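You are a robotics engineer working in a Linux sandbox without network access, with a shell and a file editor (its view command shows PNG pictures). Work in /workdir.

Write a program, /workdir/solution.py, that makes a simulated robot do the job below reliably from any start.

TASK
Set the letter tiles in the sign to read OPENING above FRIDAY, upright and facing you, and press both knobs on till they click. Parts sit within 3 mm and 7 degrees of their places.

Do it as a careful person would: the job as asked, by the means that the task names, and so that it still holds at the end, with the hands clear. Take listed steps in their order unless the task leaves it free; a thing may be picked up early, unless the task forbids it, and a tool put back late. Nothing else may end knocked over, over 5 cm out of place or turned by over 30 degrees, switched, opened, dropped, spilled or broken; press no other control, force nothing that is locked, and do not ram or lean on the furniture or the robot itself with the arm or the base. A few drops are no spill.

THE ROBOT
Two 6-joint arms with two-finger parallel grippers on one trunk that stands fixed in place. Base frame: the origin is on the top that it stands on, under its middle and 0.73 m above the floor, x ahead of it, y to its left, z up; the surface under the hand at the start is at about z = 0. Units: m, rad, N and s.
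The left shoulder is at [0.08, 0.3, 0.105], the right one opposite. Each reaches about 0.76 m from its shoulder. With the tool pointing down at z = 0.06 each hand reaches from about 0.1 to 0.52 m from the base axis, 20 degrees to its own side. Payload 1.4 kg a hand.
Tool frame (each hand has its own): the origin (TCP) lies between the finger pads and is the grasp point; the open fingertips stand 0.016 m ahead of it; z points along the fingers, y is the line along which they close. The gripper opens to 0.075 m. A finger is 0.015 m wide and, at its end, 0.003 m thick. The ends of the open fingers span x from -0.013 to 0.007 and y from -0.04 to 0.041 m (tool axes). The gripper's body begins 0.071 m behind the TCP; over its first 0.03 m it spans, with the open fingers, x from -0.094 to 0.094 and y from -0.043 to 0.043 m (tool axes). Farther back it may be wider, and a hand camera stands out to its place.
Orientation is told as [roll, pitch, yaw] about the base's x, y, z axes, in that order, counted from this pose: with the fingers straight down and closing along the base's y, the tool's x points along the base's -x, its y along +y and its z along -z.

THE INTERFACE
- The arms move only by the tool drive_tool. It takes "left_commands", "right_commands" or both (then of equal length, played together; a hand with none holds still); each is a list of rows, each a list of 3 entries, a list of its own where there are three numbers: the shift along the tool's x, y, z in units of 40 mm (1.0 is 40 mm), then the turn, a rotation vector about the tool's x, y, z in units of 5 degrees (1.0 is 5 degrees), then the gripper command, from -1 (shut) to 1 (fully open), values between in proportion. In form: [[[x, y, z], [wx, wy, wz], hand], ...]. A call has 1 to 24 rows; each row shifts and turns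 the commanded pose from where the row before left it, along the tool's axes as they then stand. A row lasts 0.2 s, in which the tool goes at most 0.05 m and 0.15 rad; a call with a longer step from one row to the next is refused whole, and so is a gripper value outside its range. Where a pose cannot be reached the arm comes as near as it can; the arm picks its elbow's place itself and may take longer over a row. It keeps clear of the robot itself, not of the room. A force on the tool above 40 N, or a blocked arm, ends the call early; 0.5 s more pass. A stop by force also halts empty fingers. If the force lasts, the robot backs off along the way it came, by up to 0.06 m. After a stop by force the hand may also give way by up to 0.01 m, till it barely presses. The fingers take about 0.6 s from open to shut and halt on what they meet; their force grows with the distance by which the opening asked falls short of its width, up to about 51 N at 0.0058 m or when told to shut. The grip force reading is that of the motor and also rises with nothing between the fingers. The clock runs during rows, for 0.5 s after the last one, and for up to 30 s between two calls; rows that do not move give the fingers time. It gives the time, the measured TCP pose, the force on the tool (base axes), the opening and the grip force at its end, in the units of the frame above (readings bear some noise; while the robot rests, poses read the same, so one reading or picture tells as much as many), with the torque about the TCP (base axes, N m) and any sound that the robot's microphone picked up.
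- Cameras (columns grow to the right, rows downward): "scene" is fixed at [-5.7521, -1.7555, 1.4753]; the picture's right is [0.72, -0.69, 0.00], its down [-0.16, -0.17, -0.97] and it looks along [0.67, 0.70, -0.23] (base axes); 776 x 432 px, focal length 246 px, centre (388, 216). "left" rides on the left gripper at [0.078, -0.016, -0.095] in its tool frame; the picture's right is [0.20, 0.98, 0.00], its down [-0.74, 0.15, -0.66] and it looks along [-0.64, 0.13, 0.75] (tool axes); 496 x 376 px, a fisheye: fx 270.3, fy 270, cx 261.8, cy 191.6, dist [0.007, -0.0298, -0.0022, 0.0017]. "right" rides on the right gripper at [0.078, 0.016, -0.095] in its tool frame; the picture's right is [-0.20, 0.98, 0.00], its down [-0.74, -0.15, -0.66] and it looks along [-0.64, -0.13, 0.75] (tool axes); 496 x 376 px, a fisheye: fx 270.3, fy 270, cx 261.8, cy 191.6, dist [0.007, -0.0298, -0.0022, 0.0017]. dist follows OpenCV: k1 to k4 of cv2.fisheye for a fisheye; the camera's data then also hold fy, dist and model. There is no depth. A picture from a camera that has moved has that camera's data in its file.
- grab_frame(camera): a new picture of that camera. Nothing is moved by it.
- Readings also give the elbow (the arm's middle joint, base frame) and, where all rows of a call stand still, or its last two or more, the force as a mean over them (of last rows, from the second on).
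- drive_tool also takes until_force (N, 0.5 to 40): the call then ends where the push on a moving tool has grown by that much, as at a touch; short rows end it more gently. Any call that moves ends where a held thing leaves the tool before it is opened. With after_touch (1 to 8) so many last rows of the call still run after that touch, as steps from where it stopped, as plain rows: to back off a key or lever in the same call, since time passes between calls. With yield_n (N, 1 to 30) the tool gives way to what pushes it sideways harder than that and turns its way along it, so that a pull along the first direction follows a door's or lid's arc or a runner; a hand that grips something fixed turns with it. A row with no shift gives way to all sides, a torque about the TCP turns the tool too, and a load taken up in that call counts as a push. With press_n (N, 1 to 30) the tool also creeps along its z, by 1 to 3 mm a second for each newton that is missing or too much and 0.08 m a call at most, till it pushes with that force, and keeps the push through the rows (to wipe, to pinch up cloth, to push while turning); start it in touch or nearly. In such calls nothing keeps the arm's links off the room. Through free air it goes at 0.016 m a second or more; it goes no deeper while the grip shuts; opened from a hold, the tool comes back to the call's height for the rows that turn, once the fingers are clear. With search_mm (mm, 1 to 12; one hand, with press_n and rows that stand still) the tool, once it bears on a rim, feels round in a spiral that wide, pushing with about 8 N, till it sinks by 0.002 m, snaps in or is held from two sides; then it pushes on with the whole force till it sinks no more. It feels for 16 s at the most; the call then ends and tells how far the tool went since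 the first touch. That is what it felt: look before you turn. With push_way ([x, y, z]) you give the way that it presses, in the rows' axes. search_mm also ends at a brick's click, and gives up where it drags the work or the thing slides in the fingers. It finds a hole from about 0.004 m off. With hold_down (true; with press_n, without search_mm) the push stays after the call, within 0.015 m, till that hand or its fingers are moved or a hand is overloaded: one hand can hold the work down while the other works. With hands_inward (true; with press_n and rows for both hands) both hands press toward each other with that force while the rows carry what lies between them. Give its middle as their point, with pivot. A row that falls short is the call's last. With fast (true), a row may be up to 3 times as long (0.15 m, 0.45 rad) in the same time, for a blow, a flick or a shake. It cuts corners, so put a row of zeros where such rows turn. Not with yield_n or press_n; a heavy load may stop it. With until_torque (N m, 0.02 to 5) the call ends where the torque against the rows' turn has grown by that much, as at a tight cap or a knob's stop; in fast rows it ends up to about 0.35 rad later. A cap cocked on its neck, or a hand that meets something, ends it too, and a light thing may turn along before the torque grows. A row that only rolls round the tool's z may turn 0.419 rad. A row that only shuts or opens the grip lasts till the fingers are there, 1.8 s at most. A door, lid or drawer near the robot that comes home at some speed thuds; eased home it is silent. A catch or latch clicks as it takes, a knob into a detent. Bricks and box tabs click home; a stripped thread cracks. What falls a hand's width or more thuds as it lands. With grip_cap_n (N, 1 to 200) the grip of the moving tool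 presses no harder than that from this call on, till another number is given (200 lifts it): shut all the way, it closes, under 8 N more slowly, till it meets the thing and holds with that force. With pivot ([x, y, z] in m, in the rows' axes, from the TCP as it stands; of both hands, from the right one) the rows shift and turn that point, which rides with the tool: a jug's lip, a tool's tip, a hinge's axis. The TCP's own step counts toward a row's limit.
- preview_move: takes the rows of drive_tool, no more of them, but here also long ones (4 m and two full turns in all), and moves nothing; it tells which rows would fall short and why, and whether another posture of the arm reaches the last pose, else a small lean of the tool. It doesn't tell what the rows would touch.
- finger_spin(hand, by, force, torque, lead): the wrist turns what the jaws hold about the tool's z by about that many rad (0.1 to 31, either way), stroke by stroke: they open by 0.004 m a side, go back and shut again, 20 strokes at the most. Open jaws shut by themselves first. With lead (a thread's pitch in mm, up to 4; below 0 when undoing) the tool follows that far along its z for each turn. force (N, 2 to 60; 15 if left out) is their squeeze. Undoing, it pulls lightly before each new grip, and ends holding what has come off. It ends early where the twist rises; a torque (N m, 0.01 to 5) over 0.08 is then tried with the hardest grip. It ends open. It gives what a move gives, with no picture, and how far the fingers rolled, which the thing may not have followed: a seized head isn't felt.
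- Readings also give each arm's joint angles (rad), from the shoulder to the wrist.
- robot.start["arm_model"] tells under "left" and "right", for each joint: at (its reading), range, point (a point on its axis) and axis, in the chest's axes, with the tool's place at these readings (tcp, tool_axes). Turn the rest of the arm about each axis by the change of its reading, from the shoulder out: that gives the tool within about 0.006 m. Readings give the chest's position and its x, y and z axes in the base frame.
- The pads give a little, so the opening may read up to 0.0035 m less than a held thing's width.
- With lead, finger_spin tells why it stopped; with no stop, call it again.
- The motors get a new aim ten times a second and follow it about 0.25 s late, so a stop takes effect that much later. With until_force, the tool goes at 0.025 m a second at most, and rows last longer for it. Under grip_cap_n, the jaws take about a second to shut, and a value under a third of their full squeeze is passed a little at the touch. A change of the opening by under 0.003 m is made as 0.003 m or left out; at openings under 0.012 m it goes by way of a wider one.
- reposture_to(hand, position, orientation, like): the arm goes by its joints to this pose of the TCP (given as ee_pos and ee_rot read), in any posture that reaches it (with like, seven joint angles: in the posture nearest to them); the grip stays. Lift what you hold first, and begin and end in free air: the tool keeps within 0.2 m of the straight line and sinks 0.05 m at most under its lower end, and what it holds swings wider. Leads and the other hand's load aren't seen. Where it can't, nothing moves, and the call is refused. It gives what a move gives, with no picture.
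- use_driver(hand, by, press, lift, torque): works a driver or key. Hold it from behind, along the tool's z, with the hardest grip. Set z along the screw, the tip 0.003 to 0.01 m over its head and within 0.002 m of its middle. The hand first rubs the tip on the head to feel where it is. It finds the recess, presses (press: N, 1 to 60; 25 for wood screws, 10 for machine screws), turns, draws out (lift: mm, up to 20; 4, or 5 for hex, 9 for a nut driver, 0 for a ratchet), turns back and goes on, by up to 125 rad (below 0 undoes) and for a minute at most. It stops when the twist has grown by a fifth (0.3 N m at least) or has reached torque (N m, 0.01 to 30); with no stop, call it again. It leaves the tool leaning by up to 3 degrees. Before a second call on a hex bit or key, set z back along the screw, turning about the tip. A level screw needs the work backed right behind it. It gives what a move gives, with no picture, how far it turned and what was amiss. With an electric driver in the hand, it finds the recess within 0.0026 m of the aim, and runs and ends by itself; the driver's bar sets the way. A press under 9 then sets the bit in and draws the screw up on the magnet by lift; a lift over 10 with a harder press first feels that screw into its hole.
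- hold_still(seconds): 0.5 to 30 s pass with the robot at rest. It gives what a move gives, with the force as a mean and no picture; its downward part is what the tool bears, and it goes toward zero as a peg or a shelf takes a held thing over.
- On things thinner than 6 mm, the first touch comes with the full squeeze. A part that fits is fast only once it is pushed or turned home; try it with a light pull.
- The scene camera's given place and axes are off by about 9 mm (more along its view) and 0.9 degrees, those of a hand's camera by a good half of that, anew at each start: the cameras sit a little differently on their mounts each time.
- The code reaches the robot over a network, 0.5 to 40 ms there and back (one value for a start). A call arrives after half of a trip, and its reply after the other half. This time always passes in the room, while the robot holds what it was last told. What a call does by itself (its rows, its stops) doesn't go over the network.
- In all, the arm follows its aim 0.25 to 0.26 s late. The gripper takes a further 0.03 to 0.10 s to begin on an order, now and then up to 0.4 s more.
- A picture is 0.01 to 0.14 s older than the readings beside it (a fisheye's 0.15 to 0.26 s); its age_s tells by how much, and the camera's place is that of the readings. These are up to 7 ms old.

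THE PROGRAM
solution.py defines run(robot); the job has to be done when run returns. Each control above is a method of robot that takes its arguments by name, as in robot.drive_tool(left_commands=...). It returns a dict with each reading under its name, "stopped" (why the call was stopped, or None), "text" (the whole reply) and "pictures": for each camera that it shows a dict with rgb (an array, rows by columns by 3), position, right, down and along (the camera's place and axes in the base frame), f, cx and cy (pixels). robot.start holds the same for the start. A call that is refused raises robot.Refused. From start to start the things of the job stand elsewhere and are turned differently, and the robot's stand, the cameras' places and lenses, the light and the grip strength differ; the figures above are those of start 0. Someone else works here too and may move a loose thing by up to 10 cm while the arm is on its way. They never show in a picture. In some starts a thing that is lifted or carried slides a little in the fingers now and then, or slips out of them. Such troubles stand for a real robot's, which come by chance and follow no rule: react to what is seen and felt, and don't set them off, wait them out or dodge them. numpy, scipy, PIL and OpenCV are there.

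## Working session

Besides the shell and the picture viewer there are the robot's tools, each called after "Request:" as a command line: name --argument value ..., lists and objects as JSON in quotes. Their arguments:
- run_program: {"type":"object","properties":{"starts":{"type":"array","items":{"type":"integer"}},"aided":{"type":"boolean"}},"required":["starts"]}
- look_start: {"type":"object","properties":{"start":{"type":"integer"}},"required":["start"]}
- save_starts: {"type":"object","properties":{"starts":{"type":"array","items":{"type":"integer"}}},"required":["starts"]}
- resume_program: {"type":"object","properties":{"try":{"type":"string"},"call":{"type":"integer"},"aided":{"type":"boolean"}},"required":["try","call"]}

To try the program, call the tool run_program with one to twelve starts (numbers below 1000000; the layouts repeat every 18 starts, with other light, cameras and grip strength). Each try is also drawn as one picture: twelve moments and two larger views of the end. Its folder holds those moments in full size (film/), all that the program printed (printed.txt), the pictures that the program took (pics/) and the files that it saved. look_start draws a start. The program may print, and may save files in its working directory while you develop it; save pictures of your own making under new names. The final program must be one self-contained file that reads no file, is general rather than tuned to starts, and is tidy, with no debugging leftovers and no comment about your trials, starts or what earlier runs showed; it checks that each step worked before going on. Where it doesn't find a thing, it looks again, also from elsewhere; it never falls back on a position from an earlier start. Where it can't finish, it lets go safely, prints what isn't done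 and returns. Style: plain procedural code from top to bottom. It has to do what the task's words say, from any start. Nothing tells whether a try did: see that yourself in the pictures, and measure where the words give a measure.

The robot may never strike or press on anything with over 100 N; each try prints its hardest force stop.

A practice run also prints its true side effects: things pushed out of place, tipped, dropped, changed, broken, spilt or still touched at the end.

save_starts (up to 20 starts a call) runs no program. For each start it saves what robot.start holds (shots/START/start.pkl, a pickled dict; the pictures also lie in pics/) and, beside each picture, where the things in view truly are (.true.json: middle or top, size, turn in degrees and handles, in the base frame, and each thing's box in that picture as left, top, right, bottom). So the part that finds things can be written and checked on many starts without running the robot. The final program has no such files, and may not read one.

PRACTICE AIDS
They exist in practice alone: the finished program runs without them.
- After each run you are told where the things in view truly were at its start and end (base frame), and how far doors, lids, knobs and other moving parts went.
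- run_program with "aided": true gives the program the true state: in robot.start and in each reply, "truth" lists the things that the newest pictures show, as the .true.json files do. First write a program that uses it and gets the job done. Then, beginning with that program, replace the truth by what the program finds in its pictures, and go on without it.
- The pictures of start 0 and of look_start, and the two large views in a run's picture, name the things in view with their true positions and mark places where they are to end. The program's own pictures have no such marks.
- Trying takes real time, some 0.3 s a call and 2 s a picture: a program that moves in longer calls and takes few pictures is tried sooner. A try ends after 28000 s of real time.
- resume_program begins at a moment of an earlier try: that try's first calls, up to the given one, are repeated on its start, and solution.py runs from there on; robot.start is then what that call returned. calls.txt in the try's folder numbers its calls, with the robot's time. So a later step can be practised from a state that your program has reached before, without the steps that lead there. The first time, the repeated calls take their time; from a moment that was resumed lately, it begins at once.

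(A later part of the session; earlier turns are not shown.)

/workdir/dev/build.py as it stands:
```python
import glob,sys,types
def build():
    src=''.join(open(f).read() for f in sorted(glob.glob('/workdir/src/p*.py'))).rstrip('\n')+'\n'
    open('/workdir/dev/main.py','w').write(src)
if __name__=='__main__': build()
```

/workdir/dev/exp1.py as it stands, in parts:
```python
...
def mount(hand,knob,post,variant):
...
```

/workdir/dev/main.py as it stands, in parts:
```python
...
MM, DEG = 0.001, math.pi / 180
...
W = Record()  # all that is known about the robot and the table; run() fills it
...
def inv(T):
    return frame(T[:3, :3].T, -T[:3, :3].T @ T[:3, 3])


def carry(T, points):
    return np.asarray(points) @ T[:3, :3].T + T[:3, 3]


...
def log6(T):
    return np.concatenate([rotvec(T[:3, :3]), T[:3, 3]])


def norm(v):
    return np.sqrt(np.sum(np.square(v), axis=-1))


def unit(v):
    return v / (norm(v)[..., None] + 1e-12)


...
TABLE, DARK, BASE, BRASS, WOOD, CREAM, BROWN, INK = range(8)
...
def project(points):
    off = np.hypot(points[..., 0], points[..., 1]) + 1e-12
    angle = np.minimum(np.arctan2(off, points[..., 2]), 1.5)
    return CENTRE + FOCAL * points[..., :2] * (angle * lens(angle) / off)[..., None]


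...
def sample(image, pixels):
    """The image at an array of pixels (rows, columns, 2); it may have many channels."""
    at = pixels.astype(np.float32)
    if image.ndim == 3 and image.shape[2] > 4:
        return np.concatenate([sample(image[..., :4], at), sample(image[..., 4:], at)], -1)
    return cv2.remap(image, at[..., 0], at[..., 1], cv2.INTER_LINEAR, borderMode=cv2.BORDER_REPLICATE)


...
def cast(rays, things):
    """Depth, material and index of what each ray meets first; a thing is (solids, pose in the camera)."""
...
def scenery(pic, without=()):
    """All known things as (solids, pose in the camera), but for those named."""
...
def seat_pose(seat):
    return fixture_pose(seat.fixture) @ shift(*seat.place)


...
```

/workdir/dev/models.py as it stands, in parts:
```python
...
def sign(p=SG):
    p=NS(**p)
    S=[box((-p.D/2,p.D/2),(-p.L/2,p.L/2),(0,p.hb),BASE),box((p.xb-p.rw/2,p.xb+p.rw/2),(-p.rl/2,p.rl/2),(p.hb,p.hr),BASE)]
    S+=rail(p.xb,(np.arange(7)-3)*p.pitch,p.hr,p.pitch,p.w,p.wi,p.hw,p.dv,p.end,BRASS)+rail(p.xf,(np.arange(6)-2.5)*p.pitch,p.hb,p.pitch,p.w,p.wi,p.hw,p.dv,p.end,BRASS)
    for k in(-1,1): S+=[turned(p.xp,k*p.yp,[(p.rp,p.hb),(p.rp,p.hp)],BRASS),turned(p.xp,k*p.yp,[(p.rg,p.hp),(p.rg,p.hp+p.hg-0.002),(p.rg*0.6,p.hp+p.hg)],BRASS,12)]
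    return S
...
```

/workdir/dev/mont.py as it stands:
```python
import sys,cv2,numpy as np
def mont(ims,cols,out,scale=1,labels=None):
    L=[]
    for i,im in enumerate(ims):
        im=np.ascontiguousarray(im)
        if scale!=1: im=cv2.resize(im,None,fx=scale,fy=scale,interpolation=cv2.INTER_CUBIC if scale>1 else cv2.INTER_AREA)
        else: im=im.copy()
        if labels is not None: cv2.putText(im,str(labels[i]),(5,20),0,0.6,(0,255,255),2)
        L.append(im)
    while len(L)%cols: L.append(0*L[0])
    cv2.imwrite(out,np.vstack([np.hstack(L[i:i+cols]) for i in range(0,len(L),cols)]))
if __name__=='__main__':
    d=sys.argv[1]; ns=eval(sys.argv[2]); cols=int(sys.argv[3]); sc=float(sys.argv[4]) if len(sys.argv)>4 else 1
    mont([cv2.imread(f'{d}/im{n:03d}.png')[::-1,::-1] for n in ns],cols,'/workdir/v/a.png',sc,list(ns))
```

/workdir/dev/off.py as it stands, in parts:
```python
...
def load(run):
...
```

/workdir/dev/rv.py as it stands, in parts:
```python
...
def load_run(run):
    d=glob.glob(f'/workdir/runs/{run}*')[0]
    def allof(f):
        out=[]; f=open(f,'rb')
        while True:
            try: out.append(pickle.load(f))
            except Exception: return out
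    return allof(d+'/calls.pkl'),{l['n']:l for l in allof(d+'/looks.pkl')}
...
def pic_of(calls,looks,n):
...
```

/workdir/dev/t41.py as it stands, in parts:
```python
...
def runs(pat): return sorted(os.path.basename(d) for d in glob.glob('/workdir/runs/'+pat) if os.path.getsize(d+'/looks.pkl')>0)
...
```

View /tmp/v.png

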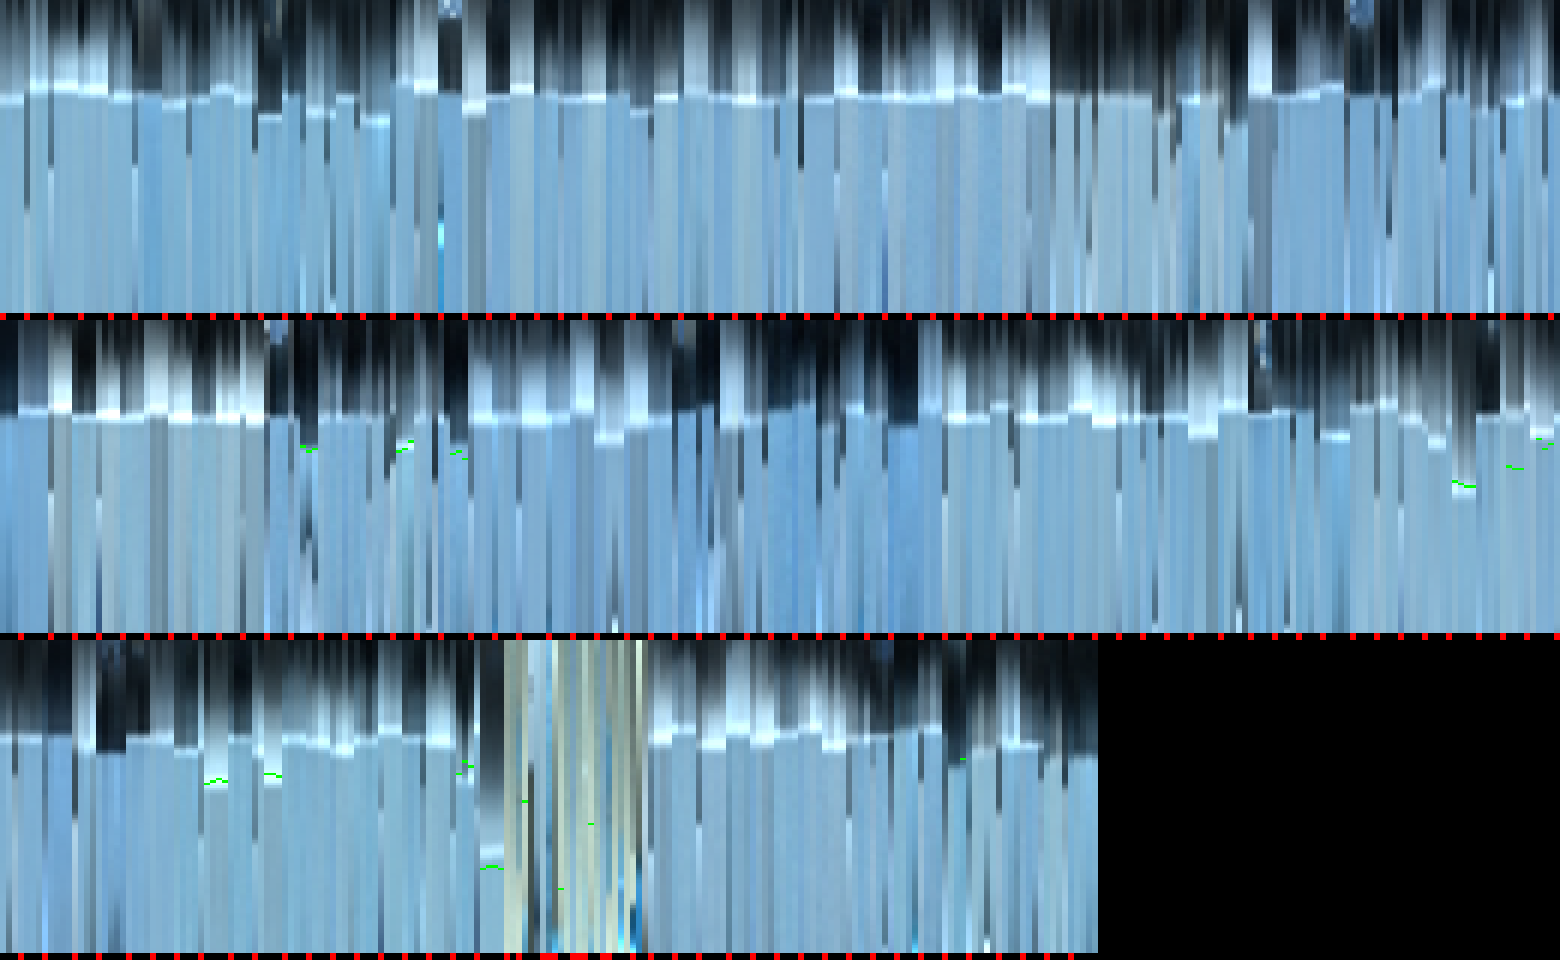

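```bash
cd /workdir/dev; cat > t44.py <<'EOF'
from t41 import *
from scipy.ndimage import gaussian_filter1d
def corner(pic,M,others):
    near=np.sign(carry(inv(M),np.zeros(3))[1])
    s=np.arange(-8,28,0.25); x=np.linspace(-3,3,7)
    P=carry(M,np.stack(np.broadcast_arrays(x[None],near*22,66-s[:,None]),-1)*MM)
    v=sample(pic.root,project(P)).mean((1,2))
    hidden=cast(unit(P[:,3]),others[1:])[0]<norm(P[:,3])
    sharp=-gaussian_filter1d(v,2.2,order=2)*16
    cream=sample(pic.chance,project(P))[...,[CREAM,WOOD]].sum(-1).mean(1)
    return s,v,sharp,hidden,cream
out=[]
for run in runs('018*'):
    calls,looks=load_run(run); ns=sorted(looks); ref=None
    for i,n in enumerate(ns):
        l=looks[n]; h=[k for k,p in enumerate(l['parts']) if p[2]==l['hand'] and p[1]]
        if not h: ref=None; continue
        if run=='018_start136' and n>370: break
        pic=pic_of(calls,looks,n); part=W.parts[h[0]]
        first=ref is None
        if first: ref=part.pose
        nxt=looks[ns[i+1]]['parts'][h[0]]; last=nxt[2]=='seated'
        off=None
        if last:
            seat=[s for s in W.seats if s.name==nxt[3]][0]
            off=log6(inv(seat_pose(seat))@pic.camera@inv(W.mount[pic.hand])@ref)
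        M=inv(W.mount[pic.hand])@ref
        out.append(dict(run=run,n=n,first=first,last=last,off=off,prof=corner(pic,M,scenery(pic,[part])),name=part.name,seat=nxt[3],eye=carry(inv(M),np.zeros(3))))
pickle.dump(out,open('/tmp/prof.pkl','wb'))
EOF
time python3 t44.py; cat > t45.py <<'EOF'
from off import *
from scipy.ndimage import maximum_filter1d
D=pickle.load(open('/tmp/prof.pkl','rb')); line=''
for d in D:
    s,v,sharp,hidden,cream=d['prof']
    ok=~maximum_filter1d(hidden,25)|(s<2)&(not 0)
    sc=sharp*ok; k=np.argmax(sc); sc2=sc*(abs(s-s[k])>2)
    if d['first']: line=f"{d['run'][-3:]} {d['n']:4d} {d['name'][-1]} "
    line+=f" {s[k]:5.1f}({sc[k]:.1f}/{sc2.max():.1f})"
    if d['last']: print(line[:130].ljust(100),d['seat'],(d['off'][3:]/MM).round(1),(d['off'][0]/DEG).round(1))
EOF
python3 t45.py | head -90
```

```text
126   71 O    1.0(2.0/0.2)   1.0(1.5/0.1)   1.0(1.6/0.1)   1.0(1.7/0.1)                              sign 1.1 [-0.2  1.6  1.4] 0.6
126   89 P   -0.8(1.6/0.1)  -0.8(1.4/0.1)  -0.8(1.5/0.2)  -0.8(1.4/0.1)                              sign 1.2 [-0.6 -1.6  1.3] -0.4
126  109 N   -0.8(1.9/1.6)  -0.8(2.3/0.5)  -0.8(2.4/0.4)  -0.8(2.3/0.4)  -0.8(2.4/0.5)  -0.8(2.1/0.4) sign 1.6 [0.1 2.6 1.5] 0.4
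126  135 Y   -0.2(1.5/0.6)  -0.2(2.1/0.5)  -0.2(2.2/0.3)  -0.2(2.2/0.3)  -0.2(2.3/0.4)  -0.2(2.0/0.4) sign 2.6 [0.1 0.2 0.4] 0.4
126  161 F    0.8(2.0/0.2)   0.5(2.4/0.2)   0.5(2.0/0.2)   0.8(2.1/0.2)                              sign 2.1 [ 0.1 -0.1 -0.1] -0.0
126  183 I    0.5(2.1/0.5)   0.5(2.3/0.2)   0.8(1.7/0.2)   0.8(1.7/0.2)   0.5(1.7/0.2)   0.5(1.4/0.2)   1.0(1.6/0.3)   0.5(2.2/0.5 right 1.1 [-0.6  0.6 -0.7] 0.2
126  214 E    1.8(2.2/0.2)   1.5(1.5/0.3)   1.5(2.0/0.2)   1.5(2.0/0.3)                              sign 1.3 [-0.8 -0.6  2.5] -0.1
126  236 N    0.8(2.4/0.2)   1.0(2.2/0.2)   1.0(2.5/0.2)   1.0(2.5/0.3)                              sign 1.4 [0.3 2.6 0.9] 1.0
126  258 I   -0.2(2.0/0.2)  -0.5(2.0/0.1)  -0.5(2.1/0.1)  -0.2(1.8/0.1)                              sign 2.3 [-0. -0. -1.] -0.0
126  279 I    0.8(2.0/0.1)   0.8(1.6/0.2)   0.8(1.4/0.3)   0.8(2.2/0.2)                              sign 1.5 [0.2 0.6 1.5] 0.5
126  300 D    3.5(3.6/0.7)   3.2(3.6/1.0)   3.2(3.4/0.4)   3.2(3.6/0.9)                              sign 2.4 [-0.4  0.1  2.5] -0.5
126  320 R    0.5(1.9/0.2)   1.0(1.8/0.2)   0.8(1.6/0.2)   0.8(1.0/0.2)                              sign 2.2 [-0.1  1.8 -1.3] 0.5
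126  342 A    2.5(1.8/0.1)   2.8(2.0/0.2)   2.5(1.5/0.2)   2.8(1.8/0.2)   2.8(2.2/0.2)   2.8(1.9/0.1)   2.8(2.2/0.2)   2.8(2.1/0.2 left 1.3 [-0.3  2.   3.9] -1.5
126  444 A    0.8(3.2/0.1)   0.8(3.3/0.2)   0.8(3.3/0.2)   0.8(3.2/0.2)                              sign 2.5 [-0.4  0.1 -0.3] 0.1
126  464 G    3.5(1.6/0.1)   3.8(2.3/0.2)   3.8(1.9/0.2)   3.8(2.1/0.2)   3.8(2.1/0.2)   3.8(2.4/0.3) sign 1.7 [0.5 0.9 5.2] 1.5
127   51 I   -0.8(1.0/0.2)  -1.2(0.9/0.3)  -1.5(1.1/0.2)  -1.5(0.9/0.3)                              sign 2.3 [ 0.5  2.3 -0.8] 1.0
127   69 G   -0.8(2.6/0.1)  -0.8(1.8/0.3)  -0.8(2.0/0.3)  -0.8(1.9/0.3)                              sign 1.1 [-0.7 -1.   1. ] 0.2
127   90 G    0.8(1.4/0.4)   0.5(1.9/0.2)   0.8(1.3/0.1)   0.8(1.9/0.1)                              sign 1.7 [-0.2 -0.6  2.6] -1.3
127  112 O    2.0(2.2/0.3)   2.0(2.0/0.3)   2.0(2.0/0.3)   2.0(2.1/0.2)                              sign 1.1 [-0.7  0.5  3.5] 1.3
127  132 P    0.8(3.9/0.1)   0.8(4.2/0.4)   0.8(3.9/0.4)   0.8(3.8/0.3)                              sign 1.2 [-0.9 -0.6  2. ] 0.6
127  153 A   -0.5(2.6/0.3)  -0.5(2.7/0.3)  -0.5(2.7/0.2)  -0.5(2.7/0.2)                              left 1.4 [ 0.2 -1.4  1.8] -3.3
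127  172 A    0.8(1.5/0.2)   0.2(0.9/0.4)   0.5(1.2/0.4)   0.5(1.3/0.4)                              sign 2.5 [0.1 1.8 0.3] 0.4
127  191 F    1.0(2.4/0.4)   1.0(2.6/0.1)   0.8(2.7/0.2)   1.0(2.9/0.2)                              sign 2.1 [-0.2 -0.2 -0.5] 0.1
127  216 N    0.8(2.7/0.3)   0.8(3.0/0.3)   0.8(2.9/0.3)   0.8(3.1/0.4)                              left 1.4 [-0.4  1.  -0.8] -0.4
127  237 N    0.8(1.6/0.3)   0.8(1.2/0.3)   0.5(0.8/0.4)   0.5(1.2/0.3)                              sign 1.4 [-0.1  1.8  1.5] 0.7
127  255 E    2.8(2.6/0.3)   2.8(2.6/0.2)   2.8(2.5/0.2)   2.5(2.6/0.2)                              sign 1.3 [-0.8 -0.1  4. ] 1.3
127  274 D    0.8(3.4/0.4)   0.8(3.6/0.6)   0.8(3.7/0.5)   0.8(3.5/0.5)                              left 1.4 [-0.4 -0.9 -0.7] -0.7
127  294 D    1.0(0.8/0.2)  -0.2(0.8/0.1)  -0.2(0.9/0.2)   0.0(0.9/0.2)  -0.2(0.8/0.2)  -0.2(0.8/0.2) sign 2.4 [ 0.2  1.4 -0.8] 1.2
127  321 I    0.8(2.2/0.1)   0.8(2.4/0.1)   0.8(2.6/0.2)   0.8(2.6/0.2)                              sign 1.5 [-1.2 -0.2  1.9] 0.2
127  341 R    1.0(2.6/0.3)   1.0(2.8/0.3)   1.0(2.8/0.3)   1.0(2.9/0.3)                              left 1.4 [-0.2 -0.5  0.1] -0.1
127  360 N    1.2(1.8/0.2)   1.2(1.9/0.1)   1.2(2.0/0.2)   1.0(2.1/0.2)                              sign 1.6 [-1.  -0.8  2.5] 0.0
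127  381 R    1.0(1.0/0.2)   0.5(0.6/0.2)   0.0(0.8/0.1)   0.2(0.9/0.2)                              sign 2.2 [0.5 1.  0.2] 0.2
127  401 Y    1.0(2.7/0.1)   1.0(2.5/0.2)   1.0(2.6/0.2)   1.0(2.7/0.2)   1.0(2.7/0.2)   1.0(2.6/0.2) sign 2.6 [-0.8 -0.3  0.7] 0.1
128   51 P    0.0(1.6/0.3)   0.0(2.0/0.3)   0.0(2.2/0.5)   0.0(2.3/0.3)                              sign 2.6 [-0.  -2.   0.2] -1.0
128   70 P    0.8(3.0/0.2)   0.8(3.0/0.2)   0.8(3.1/0.2)   0.8(3.0/0.2)                              sign 1.2 [-0.5  0.   1.8] 0.6
128   93 F    0.8(2.2/0.8)   0.5(2.5/0.3)   0.5(2.7/0.4)   0.5(2.4/0.6)                              sign 2.6 [0.1 0.5 0. ] -0.1
128  112 F    1.0(2.4/0.4)   0.8(2.2/0.4)   0.8(2.1/0.3)   0.8(2.5/0.4)                              sign 2.1 [ 0.4  0.6 -0.3] -0.3
128  130 N    0.8(1.2/0.3)   0.2(1.7/0.3)   0.2(1.7/0.3)   0.5(1.6/0.3)                              sign 1.6 [ 0.2 -0.7 -0.1] -0.0
128  147 E   -0.2(1.6/0.3)  -0.2(2.1/0.4)  -0.2(2.3/0.4)  -0.2(2.1/0.3)                              sign 2.6 [ 0.1 -0.2  0.7] 0.3
128  166 E    0.8(3.0/0.3)   0.8(2.7/0.3)   0.8(2.8/0.2)   0.8(2.6/0.2)                              sign 1.3 [-0.2  0.8  1.4] 0.5
128  188 Y   -0.5(2.0/0.5)  -0.5(2.5/0.5)  -0.5(2.7/0.5)  -0.5(2.3/0.4)                              sign 2.6 [ 0.1  0.  -1.2] -0.0
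128  207 I    0.8(1.5/0.3)   0.5(1.8/0.3)   0.5(2.1/0.3)   0.8(1.9/0.4)                              sign 1.5 [-0.3 -1.3  1.5] -0.4
128  227 A    0.8(1.7/0.2)   0.8(1.9/0.2)   0.8(1.7/0.2)   0.8(1.8/0.2)                              sign 2.5 [ 0.  -0.   3.6] -3.1
128  246 N    0.8(1.7/0.2)   1.0(1.7/0.2)   1.0(1.8/0.1)   0.8(1.7/0.1)                              sign 1.4 [-0.6  1.5  2.8] -1.5
128  266 D    0.8(1.3/0.1)   1.0(1.9/0.2)   0.8(1.6/0.1)   0.8(1.5/0.1)                              sign 2.4 [-0.2 -0.2  0.4] -1.2
128  285 I    1.0(1.3/0.2)   1.0(1.2/0.3)   1.0(1.5/0.2)   1.0(1.5/0.2)   1.0(1.5/0.1)   0.8(1.2/0.2) sign 2.3 [-0.  2.  1.] -0.4
128  311 G    3.5(0.9/0.1)   3.5(1.3/0.1)   3.5(1.0/0.3)   3.2(1.2/0.3)                              sign 2.2 [-0.1  0.2  3.6] -1.3
128  336 G    0.8(2.5/0.4)   1.0(2.1/0.2)   1.0(2.5/0.3)   1.0(2.6/0.3)                              sign 1.7 [-0.3 -0.7  1.2] -0.0
128  355 R    1.0(0.8/0.2)   1.0(1.2/0.3)   0.8(1.1/0.3)   0.8(1.3/0.7)                              sign 2.2 [-0.4  1.   1.4] 0.0
128  374 O    4.8(1.3/0.1)   5.0(1.0/0.2)   5.0(0.7/0.1)   4.8(0.7/0.1)                              sign 1.1 [-0.3  0.5  5.9] -1.2
129   50 N   -0.2(1.2/0.7)  -0.5(1.6/0.3)  -0.2(1.8/0.3)  -0.2(1.7/0.2)                              sign 1.6 [0.7 0.7 0.7] 0.1
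129   69 P    0.8(3.2/0.3)   0.8(3.1/0.4)   0.8(3.3/0.4)   0.8(3.1/0.3)                              sign 1.2 [-0.9 -2.9  2.1] -0.7
129   87 F    0.5(2.2/0.2)   0.5(2.2/0.3)   0.2(2.6/0.3)   0.2(2.4/0.2)                              sign 2.1 [-0.2 -0.6  0.1] -0.4
129  107 E   -0.8(2.4/0.2)  -0.8(2.4/0.2)  -0.8(3.0/0.2)  -0.8(2.8/0.2)                              sign 1.3 [-0.8 -0.4  1.3] 1.1
129  126 A    0.5(2.6/0.1)   1.0(1.9/0.4)   1.0(2.1/0.8)   1.0(2.1/0.6)   1.0(2.0/0.4)   1.0(1.6/0.4) sign 2.5 [-0.4  3.4  0.1] -0.5
129  150 N    0.8(1.4/0.2)   1.2(1.8/0.3)   1.0(1.8/0.2)   0.8(0.9/0.3)                              sign 1.4 [-0.7  0.1  2.5] -1.7
129  170 D    0.8(1.3/0.2)   0.5(0.9/0.4)   0.8(1.1/0.3)   0.5(1.1/0.3)                              sign 2.4 [-0.4  0.5  0.1] -0.7
129  193 I   -1.0(1.5/0.2)  -1.2(1.4/0.2)  -1.5(1.3/0.1)  -1.5(1.9/0.2)                              sign 1.5 [-0.8 -0.9  0.8] 0.3
129  213 I    1.0(1.4/0.2)   0.8(1.0/0.2)   1.0(1.3/0.1)   0.8(0.7/0.2)                              sign 2.3 [-0.3 -0.2 -0.3] -1.2
129  231 G    2.8(1.1/0.1)   2.5(0.8/0.2)   2.5(1.1/0.3)   2.8(1.4/0.1)   2.8(0.9/0.2)   3.0(1.5/0.2)   2.8(1.0/0.3)   3.0(1.2/0.1 sign 2.2 [-0.  -0.9  2.1] -1.2
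129  276 G    1.0(2.5/0.3)   1.2(2.4/0.4)   1.2(2.4/0.3)   1.2(2.5/0.3)                              sign 1.7 [-0.5 -0.8  1.9] 0.1
129  295 R    0.8(0.9/0.1)  -0.2(0.8/0.2)  -0.2(1.0/0.2)   0.0(0.8/0.2)                              sign 2.2 [-0.  -0.  -0.3] 0.3
129  313 O    0.8(1.7/0.2)   1.0(1.6/0.3)   1.2(1.4/0.2)   1.0(1.3/0.2)   1.2(1.4/0.2)   1.0(1.1/0.7) sign 1.1 [-0.8  1.8  3.9] -1.5
129  337 Y   -0.2(2.3/0.3)  -0.2(2.2/0.2)   0.0(2.7/0.2)   0.0(2.6/0.2)   0.0(2.6/0.2)  -0.2(2.2/0.2) sign 2.6 [-1.  -0.9 -1.9] -0.6
131   74 P   -0.8(2.1/0.4)  -0.8(2.2/0.4)  -0.8(2.5/0.4)  -0.8(2.3/0.4)                              sign 2.6 [-0.2 -0.6 -1. ] -0.6
131   94 P    0.8(3.3/0.2)   0.8(3.1/0.2)   0.8(2.9/0.2)   0.8(3.1/0.1)                              sign 1.2 [-0.8 -1.1  2.2] 0.3
131  113 F    0.5(2.5/0.3)   0.2(2.6/0.4)   0.2(2.8/0.5)   0.2(2.6/0.4)                              sign 2.6 [ 0.2  0.2 -0.6] 0.2
131  132 F    0.8(2.6/0.2)   0.8(2.4/0.3)   0.8(2.2/0.2)   0.8(2.4/0.2)                              sign 2.1 [-0.  -0.3  0.2] -0.5
131  153 N    0.0(1.4/0.2)  -0.5(2.0/0.2)  -0.5(1.9/0.3)  -0.5(2.0/0.2)                              sign 1.6 [ 0.2 -0.2  0.1] 0.3
131  173 E    0.8(2.3/0.3)   0.5(2.4/0.4)   0.8(2.7/0.5)   0.8(2.3/0.5)                              sign 2.6 [ 0.2 -0.6  0.2] -0.6
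131  192 E    0.8(2.3/0.2)   0.8(1.6/0.3)   1.0(2.2/0.3)   0.8(1.7/0.3)                              sign 1.3 [-0.2  0.3  1.8] 0.6
131  213 Y    0.8(2.2/0.4)   0.8(2.2/0.3)   0.8(2.4/0.5)   0.8(2.3/0.4)                              sign 2.6 [ 0.  -0.2  0.2] -0.5
131  232 I   -0.2(1.7/0.3)   0.8(1.9/0.3)   1.0(2.1/0.3)   0.8(1.8/0.3)                              sign 1.5 [-0.1 -1.   3. ] -1.2
131  254 A    0.5(2.8/0.3)   1.0(2.8/0.5)   1.0(2.3/0.4)   1.0(1.8/0.4)                              sign 2.5 [-0.5  0.9  0.7] -1.3
131  273 N    0.8(1.8/0.2)   1.2(2.3/0.4)   5.2(1.8/0.4)   5.2(1.6/0.3)   5.2(1.7/0.3)   5.2(1.6/0.5)   5.2(1.8/0.2)   5.2(1.6/0.3 sign 1.4 [-1.1  2.7  7.1] -2.1
131  320 D    1.0(1.3/0.1)   0.5(1.5/0.3)   0.8(0.8/0.5)   0.5(1.5/0.3)                              sign 2.4 [-0.5  0.4  0.3] -0.8
131  341 I    1.0(2.4/0.2)   0.8(1.6/0.3)   1.0(1.2/0.3)   0.5(0.9/0.3)                              sign 2.3 [-0.3  0.8  0.5] -0.4
131  362 G    1.0(1.8/0.2)   1.0(1.1/0.3)   1.0(1.0/0.5)   0.8(1.2/0.3)                              sign 2.2 [-0.5  1.1  0.8] 0.7
131  383 G   -0.5(2.2/0.3)   4.2(2.3/0.1)   4.5(1.8/0.2)   4.2(2.2/0.3)                              sign 1.7 [-0.7  0.2  5.6] 1.7
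131  406 R    1.0(1.3/0.1)   0.5(0.9/0.1)   1.0(0.6/0.2)   0.2(1.0/0.3)                              sign 2.2 [-0.5  1.1  1.6] -0.7
131  426 O    1.0(2.1/0.2)   1.2(2.0/0.3)   4.8(1.2/0.2)   4.8(1.2/0.3)   4.8(1.2/0.3)   4.8(1.2/0.3)   4.8(1.2/0.2)   4.8(1.3/0.2 sign 1.1 [-0.4  0.7  7.9] -3.1
133   92 P    0.8(1.8/0.2)   0.8(1.8/0.5)   0.8(2.0/0.3)   0.8(1.7/0.8)                              sign 1.7 [ 0.7 -0.6  1.2] -0.1
133  112 P    1.0(1.9/0.2)   0.8(1.7/0.2)   0.8(1.7/0.2)   0.8(1.7/0.2)                              sign 1.2 [-0.   1.   0.2] -0.3
133  131 F    1.0(1.6/0.2)   1.0(1.6/0.2)   1.0(1.9/0.2)   1.0(1.8/0.3)   1.0(1.9/0.2)   1.0(1.9/0.3)   1.0(2.0/0.3)   1.0(1.7/0.3 sign 1.7 [0.6 0.9 2.7] 0.4
133  157 F    0.8(1.9/0.2)   0.8(1.6/0.2)   0.8(1.8/0.2)   0.8(1.8/0.2)                              sign 2.1 [ 0.4  0.7 -1.3] -1.4
133  175 N   -0.8(0.9/0.2)  -1.0(1.3/0.2)  -0.8(1.3/0.2)  -0.8(1.3/0.2)                              sign 1.6 [0.9 2.3 1.3] 1.4
133  193 E    3.5(1.6/0.2)   3.5(1.7/0.5)   3.5(1.7/0.4)   3.5(1.7/0.3)   3.5(1.7/0.3)   3.5(1.8/0.3)   3.5(1.8/0.4)   3.5(1.3/0.3 right 2.1 [-0.1 -2.2  2.4] -1.5
133  262 E    1.2(1.0/0.1)   1.0(1.3/0.2)   1.2(1.3/0.2)   1.0(1.2/0.2)                              sign 2.6 [-0.1 -0.9  1.1] -0.9
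133  280 E    1.0(2.1/0.2)   1.0(1.6/0.1)   1.0(1.8/0.2)   1.0(1.8/0.2)                              sign 1.3 [-0.5  0.1  1.9] 0.7
133  302 A    0.5(1.2/0.5)   0.5(2.3/0.4)   0.5(2.2/0.7)   0.5(2.2/0.5)                              sign 2.5 [-0.4 -0.6  1.3] 3.9
real	0m20.971s
user	0m20.573s
sys	0m0.563s
```

```bash
cd /workdir; wc -l src/*.py; cat dev/build.py; cat dev/harness.py; free -m
```

```text
   167 src/p1_base.py
   103 src/p2_shapes.py
   186 src/p3_vision.py
   153 src/p4_filter.py
   116 src/p5_find.py
   129 src/p6_room.py
   363 src/p7_move.py
   153 src/p7s_survey.py
   113 src/p7t_loose.py
   112 src/p8_plan.py
   244 src/p9_tiles.py
   381 src/p9k_knobs.py
    91 src/pz_run.py
  2311 total
import glob,sys,types
def build():
    src=''.join(open(f).read() for f in sorted(glob.glob('/workdir/src/p*.py'))).rstrip('\n')+'\n'
    open('/workdir/dev/main.py','w').write(src)
if __name__=='__main__': build()
"""Runs dev/main.py with logging."""
import sys,pickle,time,traceback,copy,importlib
sys.path.insert(0,'/workdir/dev')
import numpy as np, cv2
import main
np.set_printoptions(suppress=True,precision=1,linewidth=200,floatmode='fixed')
def fmt(a):
    if isinstance(a,(float,np.floating)): return f'{a:.2f}'
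    if isinstance(a,(list,np.ndarray)): return '['+' '.join(f'{v:.1f}' if abs(np.asarray(a)).max()>1.0 else f'{v:.2f}' for v in np.ravel(a))+']'
    return str(a)
class Wrap:
    def __init__(s,robot):
        s.r=robot; s.start=robot.start; s.Refused=robot.Refused; s.n=0; s.f=open('calls.pkl','wb'); s.truth=None
        pickle.dump(('start',{},{k:v for k,v in robot.start.items() if k!='pictures'}),s.f)
    def __getattr__(s,name):
        def call(**k):
            s.n+=1; t0=time.time()
            try: r=getattr(s.r,name)(**k)
            except s.Refused as e:
                pickle.dump((name,k,('refused',str(e))),s.f); main.note('REFUSED',name,str(e)[:300]); raise
            q={a:b for a,b in r.items() if a!='pictures'}; q['real']=time.time()-t0
            if name=='grab_frame':
                q['png']=cv2.imencode('.png',np.asarray(r['pictures'][k['camera']]['rgb']))[1]; s.truth=r.get('truth')
            elif r.get('stopped') or 'leant' in r['text'] or any('out of reach' in a or 'sound' in a or 'heard' in a for a in r): main.note('REPLY',r.get('stopped'),[(a,r[a]) for a in r if 'out of reach' in a or 'sound' in a or 'heard' in a].__repr__())
            pickle.dump((name,k,q),s.f); s.f.flush()
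            return r
        return call
def install(robot,job=None):
    log=open('log.txt','w'); looks=open('looks.pkl','wb')
    def note(*a):
        log.write(f'{robot.n:4d} '+' '.join(map(fmt,a))+'\n'); log.flush()
    def say(*a):
        note('PRINT',*a)
        if 'Not done' in a[0] or 'is set' in a[0]: print(*a)
    main.note=note; main.print=say
    look0=main.look
    def look(hand,*a):
        pic=look0(hand,*a); W=main.W
        pickle.dump(dict(n=robot.n,hand=hand,q=pic.q,lag=pic.lag,opening=pic.opening,state=W.state,cov=W.cov.astype(np.float32),mount=W.mount,found=set(W.found),camera=pic.camera,truth=robot.truth,body={h:W.palette[h].body for h in W.palette},
            fits={k:(v.M,v.good,v.strain,v.count,v.agrees,v.info) for k,v in pic.fits.items() if v},
            parts=[(p.name,p.shape is main.TILE,p.where,getattr(p,'seat',None) and p.seat.name,p.pose.copy()) for p in W.parts]),looks); looks.flush()
        return pic
    main.look=look
    t=time.time()
    try: (job or main.run)(robot)
    except Exception:
        tb=traceback.format_exc(); note(tb); print(tb[-700:])
    print('calls',robot.n,'real',round(time.time()-t),'cpu',round(time.process_time()))
def run(robot,job=None): install(Wrap(robot),job)
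               total        used        free      shared  buff/cache   available
Mem:            3984         367        2838          13        1012        3617
Swap:              0           0           0
```

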